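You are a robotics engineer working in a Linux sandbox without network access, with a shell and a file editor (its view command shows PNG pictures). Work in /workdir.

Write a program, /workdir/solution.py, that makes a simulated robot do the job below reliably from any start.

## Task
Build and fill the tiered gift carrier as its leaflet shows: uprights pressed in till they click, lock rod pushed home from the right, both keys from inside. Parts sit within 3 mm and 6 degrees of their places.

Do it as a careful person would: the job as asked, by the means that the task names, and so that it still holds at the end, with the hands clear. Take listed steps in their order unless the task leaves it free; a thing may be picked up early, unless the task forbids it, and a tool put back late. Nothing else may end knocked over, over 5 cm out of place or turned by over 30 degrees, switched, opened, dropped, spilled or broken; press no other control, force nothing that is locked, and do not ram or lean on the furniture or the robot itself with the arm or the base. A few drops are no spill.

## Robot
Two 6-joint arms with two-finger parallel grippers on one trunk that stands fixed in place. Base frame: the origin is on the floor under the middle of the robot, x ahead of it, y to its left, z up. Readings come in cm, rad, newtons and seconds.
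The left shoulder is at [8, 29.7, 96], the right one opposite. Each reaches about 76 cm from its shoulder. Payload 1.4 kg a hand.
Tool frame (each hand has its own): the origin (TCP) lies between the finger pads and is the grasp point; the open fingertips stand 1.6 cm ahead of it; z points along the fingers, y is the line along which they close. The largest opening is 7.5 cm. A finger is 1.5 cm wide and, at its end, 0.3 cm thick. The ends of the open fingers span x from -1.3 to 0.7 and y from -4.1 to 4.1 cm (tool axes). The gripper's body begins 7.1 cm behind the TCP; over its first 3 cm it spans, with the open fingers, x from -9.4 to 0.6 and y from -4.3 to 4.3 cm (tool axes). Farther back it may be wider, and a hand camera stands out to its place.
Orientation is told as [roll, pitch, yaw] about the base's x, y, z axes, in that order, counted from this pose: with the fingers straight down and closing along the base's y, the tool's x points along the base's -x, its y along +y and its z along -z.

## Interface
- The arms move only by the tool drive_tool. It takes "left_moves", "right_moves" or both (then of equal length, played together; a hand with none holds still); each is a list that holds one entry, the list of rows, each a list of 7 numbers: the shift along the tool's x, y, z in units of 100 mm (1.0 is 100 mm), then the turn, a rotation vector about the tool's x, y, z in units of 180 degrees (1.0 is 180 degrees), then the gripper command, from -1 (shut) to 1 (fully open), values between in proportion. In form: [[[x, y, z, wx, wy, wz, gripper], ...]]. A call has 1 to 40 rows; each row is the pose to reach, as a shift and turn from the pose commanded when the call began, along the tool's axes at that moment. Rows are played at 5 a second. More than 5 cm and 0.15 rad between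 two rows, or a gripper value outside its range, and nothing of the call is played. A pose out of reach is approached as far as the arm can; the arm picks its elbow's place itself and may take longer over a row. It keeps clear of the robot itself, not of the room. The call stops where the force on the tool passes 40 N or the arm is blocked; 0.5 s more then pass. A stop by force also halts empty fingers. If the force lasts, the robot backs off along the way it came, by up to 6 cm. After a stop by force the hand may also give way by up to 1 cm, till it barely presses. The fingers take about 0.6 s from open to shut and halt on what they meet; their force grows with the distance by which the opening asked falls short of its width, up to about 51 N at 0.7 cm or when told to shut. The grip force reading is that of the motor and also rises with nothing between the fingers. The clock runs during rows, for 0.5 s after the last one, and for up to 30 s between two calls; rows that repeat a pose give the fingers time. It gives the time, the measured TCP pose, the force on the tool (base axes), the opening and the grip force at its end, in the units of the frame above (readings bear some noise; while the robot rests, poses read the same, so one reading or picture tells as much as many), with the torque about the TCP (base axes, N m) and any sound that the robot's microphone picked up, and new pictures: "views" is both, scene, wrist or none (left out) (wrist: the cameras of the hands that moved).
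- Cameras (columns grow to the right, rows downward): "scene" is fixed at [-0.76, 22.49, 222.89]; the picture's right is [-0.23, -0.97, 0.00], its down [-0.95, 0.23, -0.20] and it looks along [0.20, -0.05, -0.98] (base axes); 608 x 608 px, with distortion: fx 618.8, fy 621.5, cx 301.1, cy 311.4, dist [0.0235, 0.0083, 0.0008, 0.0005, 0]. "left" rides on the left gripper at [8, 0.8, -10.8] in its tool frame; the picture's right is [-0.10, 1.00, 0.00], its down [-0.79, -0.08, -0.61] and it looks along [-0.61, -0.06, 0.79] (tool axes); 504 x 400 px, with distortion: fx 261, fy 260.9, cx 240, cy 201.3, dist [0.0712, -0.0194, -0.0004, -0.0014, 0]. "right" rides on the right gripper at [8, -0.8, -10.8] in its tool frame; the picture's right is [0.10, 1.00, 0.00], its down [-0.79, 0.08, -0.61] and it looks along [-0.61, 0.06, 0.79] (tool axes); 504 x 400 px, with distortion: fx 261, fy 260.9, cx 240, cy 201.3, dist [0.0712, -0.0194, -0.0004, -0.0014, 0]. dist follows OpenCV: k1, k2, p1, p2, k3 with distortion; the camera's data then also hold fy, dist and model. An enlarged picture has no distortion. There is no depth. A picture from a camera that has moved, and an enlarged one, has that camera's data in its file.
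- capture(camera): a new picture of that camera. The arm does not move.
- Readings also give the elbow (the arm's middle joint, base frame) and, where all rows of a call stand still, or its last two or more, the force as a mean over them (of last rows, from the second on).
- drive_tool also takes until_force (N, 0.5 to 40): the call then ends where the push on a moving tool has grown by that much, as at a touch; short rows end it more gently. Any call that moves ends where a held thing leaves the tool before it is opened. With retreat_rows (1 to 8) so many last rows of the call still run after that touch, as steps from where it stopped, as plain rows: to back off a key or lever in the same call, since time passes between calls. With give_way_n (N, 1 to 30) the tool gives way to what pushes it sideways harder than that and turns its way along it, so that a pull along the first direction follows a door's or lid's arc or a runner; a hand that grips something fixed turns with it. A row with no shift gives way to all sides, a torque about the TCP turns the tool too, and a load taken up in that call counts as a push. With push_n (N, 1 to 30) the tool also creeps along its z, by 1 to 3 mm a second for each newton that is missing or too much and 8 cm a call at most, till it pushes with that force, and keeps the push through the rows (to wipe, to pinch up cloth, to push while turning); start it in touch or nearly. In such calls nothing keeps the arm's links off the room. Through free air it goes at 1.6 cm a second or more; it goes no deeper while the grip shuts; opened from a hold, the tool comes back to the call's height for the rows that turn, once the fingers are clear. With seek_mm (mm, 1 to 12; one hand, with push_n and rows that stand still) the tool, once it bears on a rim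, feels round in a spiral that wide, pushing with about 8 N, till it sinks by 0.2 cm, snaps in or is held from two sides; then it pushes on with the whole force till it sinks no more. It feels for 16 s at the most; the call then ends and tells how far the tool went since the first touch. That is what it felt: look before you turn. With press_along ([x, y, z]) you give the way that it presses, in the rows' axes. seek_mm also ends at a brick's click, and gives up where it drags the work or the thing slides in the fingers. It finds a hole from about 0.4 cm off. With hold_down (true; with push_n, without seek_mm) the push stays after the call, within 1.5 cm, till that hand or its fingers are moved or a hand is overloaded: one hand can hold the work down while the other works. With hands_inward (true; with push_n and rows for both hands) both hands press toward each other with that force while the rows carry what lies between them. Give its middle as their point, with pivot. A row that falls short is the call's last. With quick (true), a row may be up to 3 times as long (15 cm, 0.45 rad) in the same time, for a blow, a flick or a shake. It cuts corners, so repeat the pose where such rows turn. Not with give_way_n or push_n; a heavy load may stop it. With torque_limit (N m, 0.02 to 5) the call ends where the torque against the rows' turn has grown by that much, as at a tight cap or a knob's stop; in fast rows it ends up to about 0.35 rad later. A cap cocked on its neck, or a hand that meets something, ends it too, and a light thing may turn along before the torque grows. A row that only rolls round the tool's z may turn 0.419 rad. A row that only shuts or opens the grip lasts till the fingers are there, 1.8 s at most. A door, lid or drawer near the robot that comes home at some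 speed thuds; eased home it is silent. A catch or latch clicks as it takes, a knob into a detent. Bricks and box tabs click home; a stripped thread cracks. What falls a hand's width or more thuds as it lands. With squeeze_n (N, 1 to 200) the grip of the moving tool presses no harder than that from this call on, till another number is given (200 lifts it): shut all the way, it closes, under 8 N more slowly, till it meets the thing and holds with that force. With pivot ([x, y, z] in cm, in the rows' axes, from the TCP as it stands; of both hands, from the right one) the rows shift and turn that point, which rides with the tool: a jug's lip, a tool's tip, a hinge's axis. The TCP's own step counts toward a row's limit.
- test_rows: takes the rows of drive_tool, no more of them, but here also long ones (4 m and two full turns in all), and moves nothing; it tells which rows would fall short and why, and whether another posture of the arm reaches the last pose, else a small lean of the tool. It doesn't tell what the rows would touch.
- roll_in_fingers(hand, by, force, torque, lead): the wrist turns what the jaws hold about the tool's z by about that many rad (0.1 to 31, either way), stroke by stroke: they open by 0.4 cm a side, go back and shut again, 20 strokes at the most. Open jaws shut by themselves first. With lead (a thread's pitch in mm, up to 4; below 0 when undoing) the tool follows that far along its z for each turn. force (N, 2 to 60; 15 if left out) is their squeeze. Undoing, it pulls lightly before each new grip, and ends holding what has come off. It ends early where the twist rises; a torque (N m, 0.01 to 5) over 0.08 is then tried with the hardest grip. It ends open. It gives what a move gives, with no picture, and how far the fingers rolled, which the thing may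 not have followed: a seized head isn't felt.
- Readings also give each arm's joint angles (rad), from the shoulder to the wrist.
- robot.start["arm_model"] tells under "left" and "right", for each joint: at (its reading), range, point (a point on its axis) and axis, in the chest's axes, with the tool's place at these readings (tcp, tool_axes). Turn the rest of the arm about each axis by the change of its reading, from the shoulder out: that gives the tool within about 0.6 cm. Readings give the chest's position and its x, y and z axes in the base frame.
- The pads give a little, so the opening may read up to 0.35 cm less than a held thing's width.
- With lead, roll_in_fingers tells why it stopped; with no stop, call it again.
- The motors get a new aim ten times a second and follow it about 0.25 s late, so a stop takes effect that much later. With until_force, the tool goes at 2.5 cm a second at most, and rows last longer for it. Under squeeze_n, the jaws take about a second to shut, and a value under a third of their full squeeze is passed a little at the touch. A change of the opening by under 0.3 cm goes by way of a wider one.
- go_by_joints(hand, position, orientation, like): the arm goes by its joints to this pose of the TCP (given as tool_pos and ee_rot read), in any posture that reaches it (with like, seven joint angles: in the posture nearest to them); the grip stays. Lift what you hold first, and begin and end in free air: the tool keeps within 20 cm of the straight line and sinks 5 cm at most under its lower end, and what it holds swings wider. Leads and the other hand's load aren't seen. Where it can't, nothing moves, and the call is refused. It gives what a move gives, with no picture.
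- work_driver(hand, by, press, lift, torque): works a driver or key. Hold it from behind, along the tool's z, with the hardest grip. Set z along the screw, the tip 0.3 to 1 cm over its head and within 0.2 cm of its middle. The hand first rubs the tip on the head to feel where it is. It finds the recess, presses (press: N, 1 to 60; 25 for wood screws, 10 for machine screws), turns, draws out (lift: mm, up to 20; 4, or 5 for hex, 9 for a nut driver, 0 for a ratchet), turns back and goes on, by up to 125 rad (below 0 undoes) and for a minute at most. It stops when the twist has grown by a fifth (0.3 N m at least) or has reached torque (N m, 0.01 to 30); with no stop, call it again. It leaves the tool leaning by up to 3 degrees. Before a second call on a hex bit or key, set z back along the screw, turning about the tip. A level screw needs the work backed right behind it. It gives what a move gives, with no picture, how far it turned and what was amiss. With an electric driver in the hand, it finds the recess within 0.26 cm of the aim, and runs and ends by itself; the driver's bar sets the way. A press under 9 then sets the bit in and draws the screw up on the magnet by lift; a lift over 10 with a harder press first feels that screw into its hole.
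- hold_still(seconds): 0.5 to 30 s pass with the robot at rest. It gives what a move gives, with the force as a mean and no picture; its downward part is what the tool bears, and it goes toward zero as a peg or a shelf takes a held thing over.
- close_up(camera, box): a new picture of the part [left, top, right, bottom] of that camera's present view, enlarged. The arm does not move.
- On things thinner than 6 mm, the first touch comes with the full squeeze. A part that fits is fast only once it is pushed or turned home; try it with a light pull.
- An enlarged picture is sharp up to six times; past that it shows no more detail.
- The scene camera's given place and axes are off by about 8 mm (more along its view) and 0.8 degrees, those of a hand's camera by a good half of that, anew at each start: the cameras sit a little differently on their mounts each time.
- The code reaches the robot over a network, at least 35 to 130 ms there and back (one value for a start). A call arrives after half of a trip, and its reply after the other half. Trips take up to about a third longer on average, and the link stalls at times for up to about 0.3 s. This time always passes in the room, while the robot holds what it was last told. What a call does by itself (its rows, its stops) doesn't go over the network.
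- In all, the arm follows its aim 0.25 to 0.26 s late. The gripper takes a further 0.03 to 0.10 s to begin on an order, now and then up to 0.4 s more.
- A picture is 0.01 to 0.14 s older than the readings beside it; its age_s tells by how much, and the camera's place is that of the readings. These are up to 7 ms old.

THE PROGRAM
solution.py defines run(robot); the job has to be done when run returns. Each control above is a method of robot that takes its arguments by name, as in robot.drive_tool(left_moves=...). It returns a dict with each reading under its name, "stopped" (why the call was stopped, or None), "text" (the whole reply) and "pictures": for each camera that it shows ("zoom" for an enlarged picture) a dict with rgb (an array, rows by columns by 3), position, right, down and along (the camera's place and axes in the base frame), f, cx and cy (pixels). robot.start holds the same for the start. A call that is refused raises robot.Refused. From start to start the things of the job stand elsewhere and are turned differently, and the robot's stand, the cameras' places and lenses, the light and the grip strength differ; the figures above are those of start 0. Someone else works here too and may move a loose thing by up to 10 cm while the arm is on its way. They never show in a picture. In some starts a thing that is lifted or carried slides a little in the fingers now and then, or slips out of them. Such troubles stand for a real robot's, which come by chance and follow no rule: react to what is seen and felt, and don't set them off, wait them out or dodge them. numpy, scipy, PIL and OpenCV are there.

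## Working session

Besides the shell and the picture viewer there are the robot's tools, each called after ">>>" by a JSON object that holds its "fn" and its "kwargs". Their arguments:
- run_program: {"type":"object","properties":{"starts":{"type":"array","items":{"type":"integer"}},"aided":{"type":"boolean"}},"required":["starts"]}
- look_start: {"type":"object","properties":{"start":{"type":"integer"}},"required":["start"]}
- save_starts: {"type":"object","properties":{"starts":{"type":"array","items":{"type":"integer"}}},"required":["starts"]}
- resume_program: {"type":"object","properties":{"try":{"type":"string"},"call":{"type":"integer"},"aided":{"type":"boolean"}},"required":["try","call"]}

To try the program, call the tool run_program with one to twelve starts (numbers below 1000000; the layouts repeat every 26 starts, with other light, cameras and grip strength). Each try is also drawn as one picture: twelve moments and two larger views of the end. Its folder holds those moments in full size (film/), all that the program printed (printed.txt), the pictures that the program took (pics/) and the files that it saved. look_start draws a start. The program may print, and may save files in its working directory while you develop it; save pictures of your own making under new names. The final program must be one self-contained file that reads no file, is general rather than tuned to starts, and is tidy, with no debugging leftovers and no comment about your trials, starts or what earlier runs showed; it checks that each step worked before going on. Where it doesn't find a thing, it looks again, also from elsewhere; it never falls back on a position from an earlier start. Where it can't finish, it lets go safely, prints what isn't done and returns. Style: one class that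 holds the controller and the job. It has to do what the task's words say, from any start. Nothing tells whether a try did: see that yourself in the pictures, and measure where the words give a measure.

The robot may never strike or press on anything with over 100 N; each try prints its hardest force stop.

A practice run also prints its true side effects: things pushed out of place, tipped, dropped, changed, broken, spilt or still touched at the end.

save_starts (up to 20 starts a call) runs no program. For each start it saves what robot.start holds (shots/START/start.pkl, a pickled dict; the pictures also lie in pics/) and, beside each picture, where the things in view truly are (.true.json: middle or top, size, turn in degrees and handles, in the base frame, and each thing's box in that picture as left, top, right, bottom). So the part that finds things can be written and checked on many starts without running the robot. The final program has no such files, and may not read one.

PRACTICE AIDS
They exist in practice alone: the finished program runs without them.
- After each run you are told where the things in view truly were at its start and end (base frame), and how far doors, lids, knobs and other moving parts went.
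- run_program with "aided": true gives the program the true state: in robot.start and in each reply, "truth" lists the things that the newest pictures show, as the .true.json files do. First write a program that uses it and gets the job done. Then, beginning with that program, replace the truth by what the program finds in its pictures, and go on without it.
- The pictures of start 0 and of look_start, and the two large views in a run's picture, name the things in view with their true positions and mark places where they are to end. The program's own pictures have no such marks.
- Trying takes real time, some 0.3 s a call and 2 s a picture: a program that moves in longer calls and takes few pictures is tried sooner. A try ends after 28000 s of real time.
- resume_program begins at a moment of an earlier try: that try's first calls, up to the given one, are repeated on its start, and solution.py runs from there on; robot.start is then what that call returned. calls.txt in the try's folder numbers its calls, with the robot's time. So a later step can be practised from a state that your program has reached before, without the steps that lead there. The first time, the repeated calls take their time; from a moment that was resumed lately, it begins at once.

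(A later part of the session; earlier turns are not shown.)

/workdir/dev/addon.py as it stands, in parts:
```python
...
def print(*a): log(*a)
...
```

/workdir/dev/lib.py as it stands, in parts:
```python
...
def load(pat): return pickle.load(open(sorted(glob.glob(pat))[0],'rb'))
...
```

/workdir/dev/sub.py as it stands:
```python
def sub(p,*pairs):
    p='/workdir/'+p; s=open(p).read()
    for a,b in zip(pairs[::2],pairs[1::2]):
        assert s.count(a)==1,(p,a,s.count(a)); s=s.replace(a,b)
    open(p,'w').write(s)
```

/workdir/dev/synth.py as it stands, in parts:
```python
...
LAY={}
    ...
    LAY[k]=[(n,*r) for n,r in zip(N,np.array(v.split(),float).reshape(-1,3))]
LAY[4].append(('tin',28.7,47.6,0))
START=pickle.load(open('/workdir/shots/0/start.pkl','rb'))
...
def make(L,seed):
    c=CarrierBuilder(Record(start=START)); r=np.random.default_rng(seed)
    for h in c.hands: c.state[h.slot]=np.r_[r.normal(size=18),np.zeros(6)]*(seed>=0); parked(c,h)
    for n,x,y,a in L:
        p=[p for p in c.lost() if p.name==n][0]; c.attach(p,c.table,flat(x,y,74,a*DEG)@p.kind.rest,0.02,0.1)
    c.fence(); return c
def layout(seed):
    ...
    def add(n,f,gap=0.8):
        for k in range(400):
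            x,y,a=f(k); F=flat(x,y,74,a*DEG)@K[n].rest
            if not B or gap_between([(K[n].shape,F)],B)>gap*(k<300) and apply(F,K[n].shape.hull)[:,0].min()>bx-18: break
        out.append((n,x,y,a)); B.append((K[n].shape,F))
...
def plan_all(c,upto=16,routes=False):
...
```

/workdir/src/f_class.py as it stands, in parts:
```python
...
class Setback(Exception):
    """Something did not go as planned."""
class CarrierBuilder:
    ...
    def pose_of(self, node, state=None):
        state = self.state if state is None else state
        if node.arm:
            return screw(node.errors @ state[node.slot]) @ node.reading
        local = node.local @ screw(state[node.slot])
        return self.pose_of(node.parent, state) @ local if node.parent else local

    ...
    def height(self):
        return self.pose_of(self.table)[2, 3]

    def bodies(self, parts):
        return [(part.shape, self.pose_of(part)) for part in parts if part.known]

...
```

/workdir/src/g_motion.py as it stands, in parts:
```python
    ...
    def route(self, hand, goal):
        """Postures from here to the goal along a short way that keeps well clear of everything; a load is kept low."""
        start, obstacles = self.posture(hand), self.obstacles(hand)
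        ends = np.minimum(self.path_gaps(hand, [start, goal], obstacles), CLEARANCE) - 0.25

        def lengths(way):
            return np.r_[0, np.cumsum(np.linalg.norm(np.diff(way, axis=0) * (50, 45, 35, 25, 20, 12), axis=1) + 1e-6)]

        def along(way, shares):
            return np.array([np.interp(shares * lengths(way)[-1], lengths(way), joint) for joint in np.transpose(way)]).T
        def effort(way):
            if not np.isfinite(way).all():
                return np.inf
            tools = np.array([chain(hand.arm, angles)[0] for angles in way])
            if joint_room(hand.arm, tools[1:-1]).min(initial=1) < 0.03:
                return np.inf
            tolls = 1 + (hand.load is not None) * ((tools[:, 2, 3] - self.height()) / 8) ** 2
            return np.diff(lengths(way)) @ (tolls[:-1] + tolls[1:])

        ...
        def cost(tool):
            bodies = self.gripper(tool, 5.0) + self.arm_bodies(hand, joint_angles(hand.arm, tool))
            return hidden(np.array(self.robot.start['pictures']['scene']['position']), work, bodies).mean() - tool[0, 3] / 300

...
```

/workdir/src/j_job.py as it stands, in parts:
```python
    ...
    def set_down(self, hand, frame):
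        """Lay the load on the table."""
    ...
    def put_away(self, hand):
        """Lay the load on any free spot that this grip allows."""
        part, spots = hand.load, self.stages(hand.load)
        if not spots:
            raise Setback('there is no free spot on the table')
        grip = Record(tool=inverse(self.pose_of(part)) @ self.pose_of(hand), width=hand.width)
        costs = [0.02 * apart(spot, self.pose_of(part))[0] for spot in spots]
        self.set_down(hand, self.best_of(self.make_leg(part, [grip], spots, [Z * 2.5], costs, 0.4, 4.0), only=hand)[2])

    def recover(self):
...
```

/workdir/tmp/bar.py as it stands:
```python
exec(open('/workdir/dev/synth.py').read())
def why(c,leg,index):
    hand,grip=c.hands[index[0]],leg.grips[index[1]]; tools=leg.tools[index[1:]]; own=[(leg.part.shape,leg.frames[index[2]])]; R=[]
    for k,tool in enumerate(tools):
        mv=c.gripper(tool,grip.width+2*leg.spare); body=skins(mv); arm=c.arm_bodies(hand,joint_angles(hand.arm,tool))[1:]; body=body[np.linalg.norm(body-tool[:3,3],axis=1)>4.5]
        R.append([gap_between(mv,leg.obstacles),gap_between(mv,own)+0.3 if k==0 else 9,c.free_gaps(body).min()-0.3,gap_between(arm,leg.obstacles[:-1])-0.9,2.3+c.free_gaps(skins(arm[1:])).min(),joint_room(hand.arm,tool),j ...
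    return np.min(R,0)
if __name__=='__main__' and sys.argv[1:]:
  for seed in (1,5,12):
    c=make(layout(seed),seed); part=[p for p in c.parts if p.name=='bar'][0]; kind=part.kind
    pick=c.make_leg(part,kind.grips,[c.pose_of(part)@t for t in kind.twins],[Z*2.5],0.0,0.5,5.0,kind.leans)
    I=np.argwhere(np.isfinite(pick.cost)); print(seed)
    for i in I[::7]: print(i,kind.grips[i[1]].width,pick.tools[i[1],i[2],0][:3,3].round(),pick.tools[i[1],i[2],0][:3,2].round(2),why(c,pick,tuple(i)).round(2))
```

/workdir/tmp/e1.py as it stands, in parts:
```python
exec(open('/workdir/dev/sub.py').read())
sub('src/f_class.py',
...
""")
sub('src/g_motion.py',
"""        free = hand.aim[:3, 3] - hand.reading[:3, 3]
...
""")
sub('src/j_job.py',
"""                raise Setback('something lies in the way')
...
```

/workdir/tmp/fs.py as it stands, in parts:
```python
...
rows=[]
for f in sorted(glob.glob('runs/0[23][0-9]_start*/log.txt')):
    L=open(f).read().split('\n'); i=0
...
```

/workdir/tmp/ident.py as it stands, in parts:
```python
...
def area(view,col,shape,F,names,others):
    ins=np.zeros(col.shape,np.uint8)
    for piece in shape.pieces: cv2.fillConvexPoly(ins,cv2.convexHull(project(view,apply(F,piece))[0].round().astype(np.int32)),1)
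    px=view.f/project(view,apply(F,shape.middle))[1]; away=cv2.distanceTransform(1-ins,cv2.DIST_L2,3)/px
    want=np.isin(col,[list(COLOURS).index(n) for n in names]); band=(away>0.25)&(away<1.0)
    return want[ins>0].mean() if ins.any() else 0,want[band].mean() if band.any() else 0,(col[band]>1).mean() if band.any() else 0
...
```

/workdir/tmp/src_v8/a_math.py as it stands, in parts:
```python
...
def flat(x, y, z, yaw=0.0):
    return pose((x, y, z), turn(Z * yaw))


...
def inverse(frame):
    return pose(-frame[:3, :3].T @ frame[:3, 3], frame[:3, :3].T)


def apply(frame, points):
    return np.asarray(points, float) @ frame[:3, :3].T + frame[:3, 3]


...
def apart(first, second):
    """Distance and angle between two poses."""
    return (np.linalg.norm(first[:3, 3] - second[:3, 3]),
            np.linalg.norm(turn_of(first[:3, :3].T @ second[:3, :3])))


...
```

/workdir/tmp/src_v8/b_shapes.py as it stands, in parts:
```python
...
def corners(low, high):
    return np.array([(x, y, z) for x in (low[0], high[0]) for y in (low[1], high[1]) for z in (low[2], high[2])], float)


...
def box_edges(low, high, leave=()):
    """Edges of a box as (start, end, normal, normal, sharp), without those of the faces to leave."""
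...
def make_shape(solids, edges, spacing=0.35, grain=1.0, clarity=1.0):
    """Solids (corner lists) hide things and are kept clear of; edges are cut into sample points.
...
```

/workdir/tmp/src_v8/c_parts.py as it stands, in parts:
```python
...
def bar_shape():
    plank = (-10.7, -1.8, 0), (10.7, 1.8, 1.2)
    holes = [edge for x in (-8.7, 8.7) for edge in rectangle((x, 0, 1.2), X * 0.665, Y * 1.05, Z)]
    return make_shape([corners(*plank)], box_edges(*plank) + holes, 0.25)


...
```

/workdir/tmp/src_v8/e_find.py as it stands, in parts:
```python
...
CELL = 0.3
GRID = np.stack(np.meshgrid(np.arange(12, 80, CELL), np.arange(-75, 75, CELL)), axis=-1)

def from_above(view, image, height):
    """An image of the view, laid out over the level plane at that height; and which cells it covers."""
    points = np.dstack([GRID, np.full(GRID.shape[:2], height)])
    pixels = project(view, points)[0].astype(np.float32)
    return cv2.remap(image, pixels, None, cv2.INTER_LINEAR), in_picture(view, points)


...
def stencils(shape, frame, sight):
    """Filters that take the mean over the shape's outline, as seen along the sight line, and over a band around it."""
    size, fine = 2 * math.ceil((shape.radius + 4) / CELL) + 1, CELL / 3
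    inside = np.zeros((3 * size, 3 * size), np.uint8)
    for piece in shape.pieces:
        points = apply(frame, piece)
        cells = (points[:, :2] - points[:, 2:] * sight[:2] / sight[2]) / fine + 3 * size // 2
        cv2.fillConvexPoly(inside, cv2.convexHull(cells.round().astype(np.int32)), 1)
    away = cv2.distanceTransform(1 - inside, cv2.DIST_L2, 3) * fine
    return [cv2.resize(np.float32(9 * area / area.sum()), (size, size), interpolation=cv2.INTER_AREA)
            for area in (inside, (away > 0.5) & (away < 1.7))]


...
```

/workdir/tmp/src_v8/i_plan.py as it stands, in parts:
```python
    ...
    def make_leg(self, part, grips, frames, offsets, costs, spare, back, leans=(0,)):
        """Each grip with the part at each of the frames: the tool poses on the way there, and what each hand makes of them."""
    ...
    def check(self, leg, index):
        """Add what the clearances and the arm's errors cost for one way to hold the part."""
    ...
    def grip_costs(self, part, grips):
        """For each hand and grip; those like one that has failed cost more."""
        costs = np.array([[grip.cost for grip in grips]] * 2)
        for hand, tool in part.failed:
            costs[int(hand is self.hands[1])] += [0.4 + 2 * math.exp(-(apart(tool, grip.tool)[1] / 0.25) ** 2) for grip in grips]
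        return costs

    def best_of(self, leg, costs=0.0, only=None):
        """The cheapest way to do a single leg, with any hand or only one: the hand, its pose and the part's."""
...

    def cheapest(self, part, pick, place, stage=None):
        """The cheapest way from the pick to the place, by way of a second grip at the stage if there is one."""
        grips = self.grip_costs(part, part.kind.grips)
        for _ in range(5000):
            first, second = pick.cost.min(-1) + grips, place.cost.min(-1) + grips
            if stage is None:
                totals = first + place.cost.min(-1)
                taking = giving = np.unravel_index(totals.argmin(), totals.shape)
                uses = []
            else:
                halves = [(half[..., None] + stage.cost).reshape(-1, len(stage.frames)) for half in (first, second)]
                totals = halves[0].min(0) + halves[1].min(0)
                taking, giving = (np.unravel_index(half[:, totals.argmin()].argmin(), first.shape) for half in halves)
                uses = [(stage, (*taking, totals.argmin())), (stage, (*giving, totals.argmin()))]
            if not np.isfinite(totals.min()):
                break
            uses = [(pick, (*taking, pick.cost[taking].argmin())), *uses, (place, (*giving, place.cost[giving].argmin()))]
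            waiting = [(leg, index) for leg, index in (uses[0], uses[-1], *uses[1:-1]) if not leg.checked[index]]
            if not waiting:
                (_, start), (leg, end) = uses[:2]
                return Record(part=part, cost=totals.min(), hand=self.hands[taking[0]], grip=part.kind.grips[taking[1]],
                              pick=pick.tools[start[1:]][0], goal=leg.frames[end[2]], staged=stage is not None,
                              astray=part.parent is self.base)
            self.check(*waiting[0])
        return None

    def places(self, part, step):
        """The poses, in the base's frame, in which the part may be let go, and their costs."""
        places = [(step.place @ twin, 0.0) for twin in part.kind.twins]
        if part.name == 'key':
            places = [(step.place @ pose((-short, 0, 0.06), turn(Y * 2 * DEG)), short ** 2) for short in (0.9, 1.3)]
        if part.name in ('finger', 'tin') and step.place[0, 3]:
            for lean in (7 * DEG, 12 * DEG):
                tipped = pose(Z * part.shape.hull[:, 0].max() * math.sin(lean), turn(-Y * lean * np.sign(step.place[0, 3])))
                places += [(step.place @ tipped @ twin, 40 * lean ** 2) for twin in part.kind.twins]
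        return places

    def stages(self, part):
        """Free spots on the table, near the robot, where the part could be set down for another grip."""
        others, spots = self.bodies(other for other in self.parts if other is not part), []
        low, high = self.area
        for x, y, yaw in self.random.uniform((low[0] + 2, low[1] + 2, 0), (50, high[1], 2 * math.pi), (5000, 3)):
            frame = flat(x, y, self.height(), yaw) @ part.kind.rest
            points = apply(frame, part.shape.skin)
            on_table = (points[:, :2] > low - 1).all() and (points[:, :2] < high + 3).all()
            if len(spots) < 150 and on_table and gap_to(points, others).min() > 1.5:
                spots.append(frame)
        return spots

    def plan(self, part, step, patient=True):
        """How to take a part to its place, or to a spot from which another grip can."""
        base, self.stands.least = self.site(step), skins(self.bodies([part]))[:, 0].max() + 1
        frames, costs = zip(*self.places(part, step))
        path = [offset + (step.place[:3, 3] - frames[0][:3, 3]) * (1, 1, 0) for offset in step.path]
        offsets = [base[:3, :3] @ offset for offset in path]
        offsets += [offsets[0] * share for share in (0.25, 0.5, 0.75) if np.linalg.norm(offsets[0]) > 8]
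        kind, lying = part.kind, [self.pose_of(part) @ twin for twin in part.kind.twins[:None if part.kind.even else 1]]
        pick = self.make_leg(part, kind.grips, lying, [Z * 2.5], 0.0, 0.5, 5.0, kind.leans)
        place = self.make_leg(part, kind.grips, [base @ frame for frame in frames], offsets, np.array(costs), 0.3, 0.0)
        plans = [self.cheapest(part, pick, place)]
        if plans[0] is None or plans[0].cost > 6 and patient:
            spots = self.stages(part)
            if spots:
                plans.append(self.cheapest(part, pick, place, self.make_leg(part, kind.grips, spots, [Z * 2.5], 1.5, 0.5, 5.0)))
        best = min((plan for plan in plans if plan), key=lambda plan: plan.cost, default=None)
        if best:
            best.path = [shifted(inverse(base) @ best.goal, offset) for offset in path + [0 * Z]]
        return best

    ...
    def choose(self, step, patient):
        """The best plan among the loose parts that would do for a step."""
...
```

```bash
cd /workdir && cat > tmp/e2.py <<'E'
exec(open('/workdir/dev/sub.py').read())
s=open('/workdir/src/i_plan.py').read()
a=s.index("    def cheapest("); b=s.index("    def places(")
s=s[:a]+'''    def cheapest(self, part, legs):
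        """The cheapest way from the first leg to the last; at each leg between, the part is set down and gripped anew."""
        grips = self.grip_costs(part, part.kind.grips)
        pick, *stages, place = legs
        for _ in range(5000):
            held, lying = [pick.cost.min(-1) + grips], []
            for stage in stages:
                lying.append((held[-1][..., None] + stage.cost).min((0, 1)))
                held.append((stage.cost + lying[-1]).min(-1) + grips)
            totals = held.pop() + place.cost.min(-1)
            if not np.isfinite(totals.min()):
                break
            way = np.unravel_index(totals.argmin(), totals.shape)
            uses = [(place, (*way, place.cost[way].argmin()))]
            for stage in stages[::-1]:
                spot, later = (stage.cost[way] + lying.pop()).argmin(), way
                way = np.unravel_index((held.pop() + stage.cost[..., spot]).argmin(), totals.shape)
                uses = [(stage, (*way, spot)), (stage, (*later, spot))] + uses
            start, (leg, end) = (*way, pick.cost[way].argmin()), uses[0]
            waiting = [(leg, index) for leg, index in [(pick, start), *uses[::-1]] if not leg.checked[index]]
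            if not waiting:
                return Record(part=part, cost=totals.min(), hand=self.hands[way[0]], grip=part.kind.grips[way[1]],
                              pick=pick.tools[start[1:]][0], goal=leg.frames[end[2]], staged=bool(stages),
                              astray=part.parent is self.base)
            self.check(*waiting[0])
        return None

'''+s[b:]
a=s.index("    def stages("); b=s.index("    def plan(")
s=s[:a]+'''    def stages(self, part, rest, count):
        """Free spots on the table, near the robot, where the part could be set down; it costs if it may overhang."""
        low, high = self.area
        free = np.ones(GRID.shape[:2], np.uint8)
        for shape, frame in self.bodies(other for other in self.parts if other is not part):
            cv2.fillConvexPoly(free, cv2.convexHull(cells(apply(frame, shape.hull))), 0)
        spots = self.random.uniform((*(low + 2), 0), (50, high[1], 2 * math.pi), (100 * count, 3))
        outline = np.unique(apply(rest, part.shape.skin)[:, :2].round(), axis=0)
        points = spots[:, None, :2] + outline @ Rotation.from_rotvec(-spots[:, 2:] * Z).as_matrix()[:, :2, :2]
        columns, rows = np.clip(cells(points), 0, np.array(free.shape[::-1]) - 1).T
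        gaps = cv2.distanceTransform(free, cv2.DIST_L2, 3)[rows, columns].min(0) * CELL
        fitting = np.flatnonzero((gaps > 1.5) & (points < high + 3).all((1, 2)))[:count]
        return [(flat(*spots[k, :2], self.height(), spots[k, 2]) @ rest, 0.2 * np.maximum(low - points[k], 0).max()) for k in fitting]

'''+s[b:]
open('/workdir/src/i_plan.py','w').write(s)
sub('src/i_plan.py',
"""        plans = [self.cheapest(part, pick, place)]
        if plans[0] is None or plans[0].cost > 6 and patient:
            spots = self.stages(part)
            if spots:
                plans.append(self.cheapest(part, pick, place, self.make_leg(part, kind.grips, spots, [Z * 2.5], 1.5, 0.5, 5.0)))
        best = min((plan for plan in plans if plan), key=lambda plan: plan.cost, default=None)
""","""        best = self.cheapest(part, [pick, place])
        if (best is None or best.cost > 6 and patient) and (spots := self.stages(part, kind.rest, 200)):
            frames, costs = zip(*spots)
            stage = self.make_leg(part, kind.grips, frames, [Z * 2.5], np.add(costs, 1.5), 0.5, 5.0)
            for hops in (1, 2, 3):
                if best is None or best.cost > 6 * hops and (patient or hops > 1 and best.staged):
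                    plan = self.cheapest(part, [pick, *[stage] * hops, place])
                    best = plan if best is None or plan and plan.cost < best.cost else best
""")
sub('src/e_find.py',
"""def from_above(""","""def cells(points):
    return ((points[..., :2] - GRID[0, 0]) / CELL).round().astype(np.int32)


def from_above(""",
"""        cells = (points[:, :2] - points[:, 2:] * sight[:2] / sight[2]) / fine + 3 * size // 2
        cv2.fillConvexPoly(inside, cv2.convexHull(cells.round().astype(np.int32)), 1)""",
"""        shadow = (points[:, :2] - points[:, 2:] * sight[:2] / sight[2]) / fine + 3 * size // 2
        cv2.fillConvexPoly(inside, cv2.convexHull(shadow.round().astype(np.int32)), 1)""")
sub('src/j_job.py',
"""        part, spots = hand.load, self.stages(hand.load)
        if not spots:
            raise Setback('there is no free spot on the table')
        grip = Record(tool=inverse(self.pose_of(part)) @ self.pose_of(hand), width=hand.width)
        costs = [0.02 * apart(spot, self.pose_of(part))[0] for spot in spots]
        self.set_down(hand, self.best_of(self.make_leg(part, [grip], spots, [Z * 2.5], costs, 0.4, 4.0), only=hand)[2])
""","""        part, spots = hand.load, self.stages(hand.load, hand.load.kind.rest, 200)
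        if not spots:
            raise Setback('there is no free spot on the table')
        grip = Record(tool=inverse(self.pose_of(part)) @ self.pose_of(hand), width=hand.width)
        frames, costs = zip(*[(spot, cost + 0.02 * apart(spot, self.pose_of(part))[0]) for spot, cost in spots])
        self.set_down(hand, self.best_of(self.make_leg(part, [grip], frames, [Z * 2.5], costs, 0.4, 4.0), only=hand)[2])
""")
sub('src/c_parts.py',
"""    return make_shape([corners(*plank)], box_edges(*plank) + holes, 0.25)""",
"""    solids = [corners((left, -1.8, 0), (right, 1.8, 1.2)) for left, right in ((-10.7, -9.37), (-8.03, 8.03), (9.37, 10.7))]
    solids += [corners((x - 0.67, y, 0), (x + 0.67, y + 0.75, 1.2)) for x in (-8.7, 8.7) for y in (-1.8, 1.05)]
    return make_shape(solids, box_edges(*plank) + holes, 0.25)""")
E
python3 tmp/e2.py && ./mk.sh && cat dev/full.py | head -20 && cat > tmp/t1.py <<'E'
exec(open('/workdir/dev/synth.py').read())
for k in sys.argv[1:]:
    t=time.time(); print(k,plan_all(make(LAY[int(k)],0),2),'%.0fs'%(time.time()-t),flush=True)
E
export OMP_NUM_THREADS=1; python3 tmp/t1.py 16 14 15 5 9
```

```text
2076 solution.py
exec(open('/workdir/dev/lib.py').read())
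exec(compile(''.join(open(f).read() for f in sorted(glob.glob('/workdir/src/[f-z]_*.py'))),'class','exec'))
import json
def ck(pat):
    class U(pickle.Unpickler):
        def find_class(s,m,n): return globals().get(n) or super().find_class(m,n)
    d=U(open(sorted(glob.glob(pat))[-1],'rb')).load(); c=CarrierBuilder.__new__(CarrierBuilder); c.__dict__=d['d']; c.robot=Record(start=d['start'])
    c.kinds,old,c.steps=all_kinds(),c.steps,leaflet()
    for a,b in zip(c.steps,old):
        if hasattr(b,'part'): a.part,a.seat,a.done=b.part,b.seat,b.done
    for p in c.parts: p.kind=c.kinds[p.name]; p.shape=p.kind.shape
    f=CarrierBuilder(c.robot); c.links,c.palm,c.jaws=f.links,f.palm,f.jaws
    for k,v in f.__dict__.items(): c.__dict__.setdefault(k,v)
    for a,b in zip(c.hands+c.parts,f.hands+f.parts):
        for k,v in b.__dict__.items(): a.__dict__.setdefault(k,1.0 if k=='credit' else v)
    if c.area is None: c.fence()
    return c
def shot(c,run,n):
    "the view of call n of a run, with the readings of then"
    R=raw(run); e=[e for e in R if e['n']==n and e['name']=='close_up'][0]; c.note([x['r'] for x in R if x['n']<n and x['name']=='drive_tool'][-1])
16 l1 r6S r2 3s
14 l1 r4S r1 2sTraceback (most recent call last):
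  File "<string>", line 44, in plan_all
  File "class", line 725, in choose
Setback: it is not found

During handling of the above exception, another exception occurred:

Traceback (most recent call last):
  File "/workdir/tmp/t1.py", line 3, in <module>
    t=time.time(); print(k,plan_all(make(LAY[int(k)],0),2),'%.0fs'%(time.time()-t),flush=True)
                           ~~~~~~~~^^^^^^^^^^^^^^^^^^^^^^^
  File "<string>", line 45, in plan_all
IndexError: list index out of range
```

```bash
cd /workdir && export OMP_NUM_THREADS=1; sed -i "s/^LAY\[4\].append/LAY[15].append(('upright',26.5,-6.5,-90)); LAY[4].append/" dev/synth.py; (timeout 560 python3 dev/synth.py run 0 14 16 > tmp/sa.txt 2>&1 &); timeout 560 python3 dev/synth.py run 14 28 16 > tmp/sb.txt 2>&1; sleep 5; cat tmp/sa.txt tmp/sb.txt | cut -c1-150
```

```text
0 [  41  -10 -102] l1 r1 l0 l1 l1 l1 l1 r0 r2 r3 r0 l0 r4 r5 r4 r1 20s
1 [ 48  -7 -79] r0 r1 r1 l3 l1 l1 l1 r1 r2 r3 r0 l1 r7S r0 r11S r1 r2 r3 16s
2 [  41    9 -100] l2 r4S r0 l1 l1 l1 l1 l1 r0 r3 r4 r1 l0 r2 l4 r5S l2 r1 26s
3 [ 41   9 -88] l1 r5S r2 l0 l1 l1 l1 l1 r0 r3 r3 r1 l0 r6S r0 l1 r5S l1 r1 26s
4 [  44   13 -100] r4S r0 l5S r1 l1 l1 l1 l1 l1 r0 r5 r3 r3 l0 r5 l1 l2 r1 17s
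5 [ 47   2 -95] l1 r2 l0 l1 l1 l1 l1 r0 r3 r3 r1 l0 r5 l6S l0 r4 l2 14s
6 [ 42  -2 -93] r2 r1 l0 l1 l1 l1 l1 r0 r2 r3 r0 l0 r1 l1 r1 r2 21s
7 [ 47   8 -97] l1 r5S r1 l1 l1 l1 l3 l1 r0 r3 r3 r2 l0 r4 l1 l4 r2 12s
8 [ 48  -3 -83] l1 r1 l0 l2 l1 l1 l1 r0 r2 r3 r1 l0 r4 r7S r1 r2 r2 11s
9 [ 41   4 -83] l3 r1 l0 l1 l1 l1 l1 r0 r2 r3 r0 l0 r1 l1 r4 r1 23s
10 [ 40  10 -98] l1 r4S r1 l1 l1 l1 l1 l1 r0 r3 r3 r5 l0 r8S r0 l1 l4 r4 22s
11 [  43    4 -101] l1 r1 l1 l1 l1 l1 l1 r0 r3 r3 r1 l0 r8S r0 r1 r2 r1 21s
12 [ 48  -6 -98] r1 r1 r3 l2 l1 l1 l1 r0 r2 r3 r1 l0 r8S r1 NONE:bar r4 r1 11s
14 [ 42   7 -81] l2 r1 l1 l1 l1 l1 l1 r0 r3 r3 r1 l0 r8S r1 r1 l2 r4 26s
15 [  47   -2 -101] r1 r1 l1 l1 l1 l1 l1 r0 r2 r3 r1 l0 r8S r1 l2 r2 r4 14s
16 [ 43  -9 -94] r1 r0 l0 l1 l1 l1 l1 r0 r2 r3 r0 l0 r6 r3 r1 r1 14s
17 [ 40   3 -93] l1 r4S r1 l0 l1 l1 l1 l1 r0 r3 r3 r0 l0 r2 l1 r1 r1 19s
18 [  46   -4 -100] r1 r1 l1 l1 l1 l1 l1 r0 r2 r3 r1 l0 r8S r1 r1 r1 r1 16s
19 [  48   -4 -101] r1 r1 l2 l1 l1 l1 l1 r0 r2 r3 r1 l0 r7S r1 r9S r0 r2 r1 16s
20 [ 43  -8 -89] l1 r4S r1 l0 l1 l1 l1 l1 r0 r2 r3 r0 l0 r4 r0 r4 r3 17s
21 [  44    7 -100] l1 r1 l1 l1 l1 l1 l1 r0 r3 r3 r1 l0 r5S r0 r6 r2 r1 20s
22 [ 40  -9 -86] r1 r1 l0 l1 l1 l1 l1 r0 r2 r3 r0 l0 r6S r0 l1 r1 r1 20s
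23 [ 45  -8 -99] r1 r1 r0 l1 l1 l1 l2 r0 r2 r3 r1 l0 r4 r1 r4 r1 10s
24 [ 42   3 -90] r1 r1 l0 l1 l1 l2 l1 r0 r2 r3 r1 l0 r1 l1 r2 r1 12s
25 [ 38  -6 -93] r1 r1 l0 l1 l1 l1 l2 r0 r2 r3 r0 l0 r8S r1 l1 r1 r2 20s
26 [ 41  -9 -85] r1 r1 l0 l2 l1 l1 l1 r0 r2 r3 r1 l0 r1 l1 r1 r2 16s
27 [ 42  -8 -94] r1 r1 l0 l1 l1 l1 l2 r0 r2 r3 r1 l0 r2 r0 r1 r1 13s
```

```bash
cd /workdir && export OMP_NUM_THREADS=1; cat > tmp/t2.py <<'E'
exec(open('/workdir/tmp/bar.py').read().split("if __name__")[0])
print([np.round([e[1] for e in L if e[0]=='bar'][0],1) for L in LAY.values()])
print([np.round([e[1] for e in L if e[0]=='bar'][0]-[e[1] for e in L if e[0]=='base'][0],1) for L in LAY.values()])
for seed in (1,5,8,12,19):
    L=layout(seed); c=make(L,seed); print(seed,np.round([e[1:] for e in L if e[0] in('bar','base')],1).tolist()); plan_all(c,13)
    try: p=c.choose(c.steps[13],True); print(p.hand.name,p.cost,p.grip.width,p.pick[:3,3],p.pick[:3,2],p.pick[:3,1])
    except Setback:
        part=[p for p in c.parts if p.name=='bar'][0]; kind=part.kind
        pick=c.make_leg(part,kind.grips,[c.pose_of(part)@t for t in kind.twins],[Z*2.5],0.0,0.5,5.0,kind.leans)
        I=np.argwhere(np.isfinite(pick.cost))
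        for i in I[::max(1,len(I)//16)]: print(i,kind.grips[i[1]].width,pick.tools[i[1],i[2],0][:3,3].round(),pick.tools[i[1],i[2],0][:3,2].round(2),why(c,pick,tuple(i)).round(2))
E
python3 tmp/t2.py 2>&1 | sed 's/np.float64//g' | cut -c1-200
```

```text
[(52.6), (59.5), (52.1), (58.5), (53.2), (55.2), (64.0), (59.7), (60.3), (56.7), (56.6), (56.2), (59.3), (62.8), (55.2), (52.5), (51.3)]
[(13.4), (14.1), (13.5), (12.2), (14.2), (15.2), (15.8), (13.2), (15.6), (13.6), (16.1), (17.1), (16.0), (14.5), (14.0), (12.8), (12.4)]
1 [[48.0, -7.4, -79.2], [63.6, -7.9, -89.9]]
right 10.949749978471312 1.33 [ 62.928 -18.21   76.079] [ 0.588  0.21  -0.781] [-0.001  0.966  0.259]
5 [[46.5, 1.9, -95.1], [65.2, 6.1, -91.9]]
left 6.361019749635844 1.33 [64.874 16.134 75.876] [ 0.587 -0.02  -0.809] [0.034 0.999 0.   ]
8 [[48.4, -3.0, -83.1], [65.9, -3.8, -83.6]]
right 7.062238106361411 1.33 [ 66.211 -13.913  75.903] [ 0.658  0.139 -0.74 ] [-0.112  0.99   0.087]
12 [[48.0, -6.3, -97.7], [64.9, -6.7, -91.2]]
[  0 187   7] 1.33 [64.  4. 76.] [ 0.58 -0.22 -0.78] [-0.13  0.51  1.32  1.6   6.23  0.14  0.12]
[  0 188   5] 1.33 [64.  3. 76.] [ 0.67 -0.14 -0.73] [-0.69  0.54  2.44  0.17  7.91  0.24  0.22]
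[  0 189   3] 1.33 [64.  3. 76.] [ 0.74 -0.07 -0.67] [-0.97  0.45  1.81 -1.92  9.95  0.31  0.3 ]
[  0 189   9] 1.33 [64.  3. 76.] [ 0.74  0.04 -0.67] [-1.01  0.45  1.81 -3.51  9.89  0.23  0.21]
[  0 190   1] 1.33 [64.  3. 76.] [ 0.81 -0.02 -0.59] [-1.34  0.46  0.29 -3.74 11.94  0.37  0.35]
[  0 190   7] 1.33 [64.  3. 76.] [ 0.81 -0.17 -0.57] [-1.16  0.57 -0.01 -0.48 12.19  0.45  0.43]
[  0 190  13] 1.33 [64.  3. 76.] [ 0.81  0.13 -0.57] [-1.34  0.27 -0.01 -3.94 11.89  0.26  0.25]
[  1 190   1] 1.33 [64.  3. 76.] [ 0.81 -0.02 -0.59] [-1.34  0.46  0.29 -3.71 12.36  0.12  0.12]
[  1 190  13] 1.33 [64.  3. 76.] [ 0.81  0.13 -0.57] [-1.34  0.27 -0.01 -2.77 12.17  0.29  0.29]
[  1 205   8] 1.33 [ 64. -17.  76.] [ 0.5   0.06 -0.86] [-0.69  0.49  0.66  1.6   3.97  0.21  0.21]
[  1 206   0] 1.33 [ 64. -17.  76.] [ 0.59 -0.01 -0.81] [-1.02  0.47  1.7   1.6   5.98  0.32  0.32]
[  1 206   6] 1.33 [ 64. -16.  76.] [ 0.58 -0.22 -0.78] [-0.91  0.47  1.65  1.23  5.79  0.23  0.23]
[  1 206  12] 1.33 [ 64. -17.  76.] [ 0.59  0.2  -0.78] [-0.4   0.58  1.76  1.6   6.22  0.39  0.39]
[  1 207   4] 1.33 [ 64. -17.  76.] [ 0.67 -0.14 -0.73] [-1.01  0.45  2.76  0.38  7.93  0.38  0.38]
[  1 207  10] 1.33 [ 64. -17.  76.] [ 0.67  0.11 -0.73] [-0.72  0.54  2.84  0.24  8.28  0.46  0.46]
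[  1 208   2] 1.33 [ 64. -17.  76.] [ 0.74 -0.07 -0.67] [-1.08  0.45  1.81 -2.19 10.11  0.49  0.49]
[  1 208   8] 1.33 [ 64. -17.  76.] [ 0.74  0.04 -0.67] [-1.15  0.45  1.81 -1.37 10.3   0.53  0.52]
[  1 209   0] 1.33 [ 64. -17.  76.] [ 0.81 -0.02 -0.59] [-1.24  0.46  0.29 -3.34 12.28  0.57  0.57]
[  1 209   6] 1.33 [ 64. -17.  76.] [ 0.81 -0.17 -0.57] [-1.16  0.27 -0.01 -4.16 12.07  0.53  0.53]
[  1 209  12] 1.33 [ 64. -17.  76.] [ 0.81  0.13 -0.57] [-1.14  0.57 -0.01  0.15 12.21  0.61  0.61]
19 [[47.7, -4.2, -100.6], [63.1, -5.0, -89.6]]
right 9.298640674129526 1.33 [ 62.437 -15.29   76.079] [ 0.586  0.213 -0.781] [-0.006  0.966  0.259]
```

```bash
cd /workdir && cat > tmp/e3.py <<'E'
exec(open('/workdir/dev/sub.py').read())
sub('src/g_motion.py',
"""            tolls = 1 + (hand.load is not None) * ((tools[:, 2, 3] - self.height()) / 8) ** 2
""","""            tolls = np.ones(len(way))
            if hand.load:
                beside = np.maximum(self.area[0] - tools[:, :2, 3], 0).max(1)
                tolls += ((tools[:, 2, 3] - self.height()) / 8) ** 2 + (beside / 2) ** 2
""",
"a load is kept low.","a load stays low over the table.")
E
python3 tmp/e3.py; ./mk.sh; grep -E "^[a-z].*: " runs/02[5-9]*/log.txt runs/03*/log.txt runs/033*/printed.txt | grep -E "slip|shifted|moved" | sed 's/runs\///; s/\/log.txt//' | cut -c1-90
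```

```text
2079 solution.py
025_start6:left tea finger: it has been moved
027_start10:round-welled tray: the carrier has moved
027_start10:right key: it has been moved
027_start2:lock rod: the carrier has moved
027_start2:left key: it has been moved
027_start2:left key: it has been moved
027_start2:left key: it has been moved
027_start27:left upright: it has been moved
027_start27:left upright: the carrier has moved
027_start27:left upright: the carrier has moved
027_start27:left upright: the carrier has moved
027_start27:right upright: it has been moved
027_start27:right upright: the carrier has moved
027_start27:right upright: the carrier has moved
027_start29:back right tin: it has been moved
027_start29:slotted tray: the carrier has moved
027_start4:lock rod: the carrier has moved
027_start5:right upright: it has been moved
027_start5:right upright: it has been moved
027_start5:right upright: it has been moved
027_start5:right upright: it has been moved
027_start5:right upright: it has been moved
027_start5:right upright: it has been moved
027_start5:right upright: it has been moved
027_start5:right upright: it has been moved
027_start7:right upright: it has been moved
027_start7:slotted tray: the carrier has moved
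027_start9:left upright: it has been moved
028_start27:front right tin: it has been moved
028_start36:right key: it has been moved
028_start36:right key: it has been moved
029_start54:right upright: it has been moved
029_start56:right upright: it has been moved
029_start56:right upright: it has been moved
029_start56:right upright: it has been moved
029_start57:left upright: it has been moved
029_start63:right upright: it has shifted in the jaws
029_start63:front left tin: it has been moved
032_start109:handle bar: it has been moved
032_start56:slotted tray: it has slipped from the jaws
032_start56:right tea finger: it has been moved
032_start62:front right tin: it has slipped from the jaws
032_start62:right key: it has been moved
033_start13/printed.txt:back right tin: it has been moved
033_start15/printed.txt:handle bar: it has been moved
```

```bash
cd /workdir && grep -E "^[a-z].*: " runs/02[7-9]*/log.txt runs/03*/log.txt runs/033*/printed.txt | grep -vE "moved|no hand|not found|way is not" | sed 's/runs\///; s/\/log.txt//' | cut -c1-130 | awk '!s[$0]++' | head -50
```

```text
027_start12:handle bar: the arm does not reach
027_start2:slotted tray: it does not go in
027_start2:lock rod: stopped in row 3 (right hand): the force on the tool passed its limit at 40 N (the readings are from after th
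027_start2:left key: it is not held as it should be
027_start27:right upright: it does not sit in its place
027_start7:right key: it does not sit in its place
027_start9:left upright: it does not go in
027_start9:left upright: stopped in row 3 (left hand): the held thing left the tool; the commanded pose is now the measured one
027_start9:left upright: stopped in row 14 (left hand): the held thing left the tool; the commanded pose is now the measured one
027_start9:left upright: it is not held as it should be
027_start9:left upright: it does not sit in its place
028_start2:lock rod: it does not sit in its place
028_start2:right key: it does not sit in its place
028_start2:right key: it is not held as it should be
028_start2:right key: stopped in row 6 (right hand): the arm was blocked (hand on something outside); the commanded pose is now th
028_start2:right key: stopped in row 18 (right hand): the arm was blocked (hand on something outside); the commanded pose is now t
028_start2:right key: stopped in row 20 (right hand): the arm was blocked (hand on something outside); the commanded pose is now t
028_start2:right key: stopped in row 9 (right hand): the arm was blocked (hand on something outside); the commanded pose is now th
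028_start2:right key: the arm is held back
028_start33:left key: the arm does not reach
028_start33:left key: the arm is held back
028_start36:left tea finger: it does not sit in its place
028_start36:handle bar: the arm touched something
028_start38:right upright: the arm does not reach
028_start38:right upright: it is not held as it should be
028_start5:right tea finger: the arm does not reach
028_start5:lock rod: the arm does not reach
028_start9:lock rod: the arm is held back
029_start56:right upright: the arm is held back
029_start60:round-welled tray: stopped in row 1 (left hand): the held thing left the tool; the commanded pose is now the measured 
029_start60:middle tea finger: it does not sit in its place
029_start63:right upright: it has shifted in the jaws
029_start63:back right tin: stopped in row 20 (left hand): the held thing left the tool; the commanded pose is now the measured on
032_start105:left tea finger: it does not sit in its place
032_start113:right tea finger: stopped in row 11 (right hand): the held thing left the tool; the commanded pose is now the measure
032_start113:right tea finger: stopped in row 16 (right hand): the held thing left the tool; the commanded pose is now the measure
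032_start54:left upright: the arm does not reach
032_start56:slotted tray: it has slipped from the jaws
032_start56:lock rod: stopped in row 10 (right hand): the held thing left the tool; the commanded pose is now the measured one
032_start62:front right tin: it has slipped from the jaws
032_start62:right tea finger: it does not sit in its place
032_start63:right tea finger: it does not sit in its place
032_start89:left tea finger: stopped in row 16 (right hand): the held thing left the tool; the commanded pose is now the measured 
033_start14/printed.txt:right upright: stopped in row 1 (right hand): the force on the tool passed its limit at 40 N (the readings
033_start15/printed.txt:left key: the arm does not reach
033_start15/printed.txt:right key: stopped in row 20 (right hand): the held thing left the tool; the commanded pose is now the mea
```

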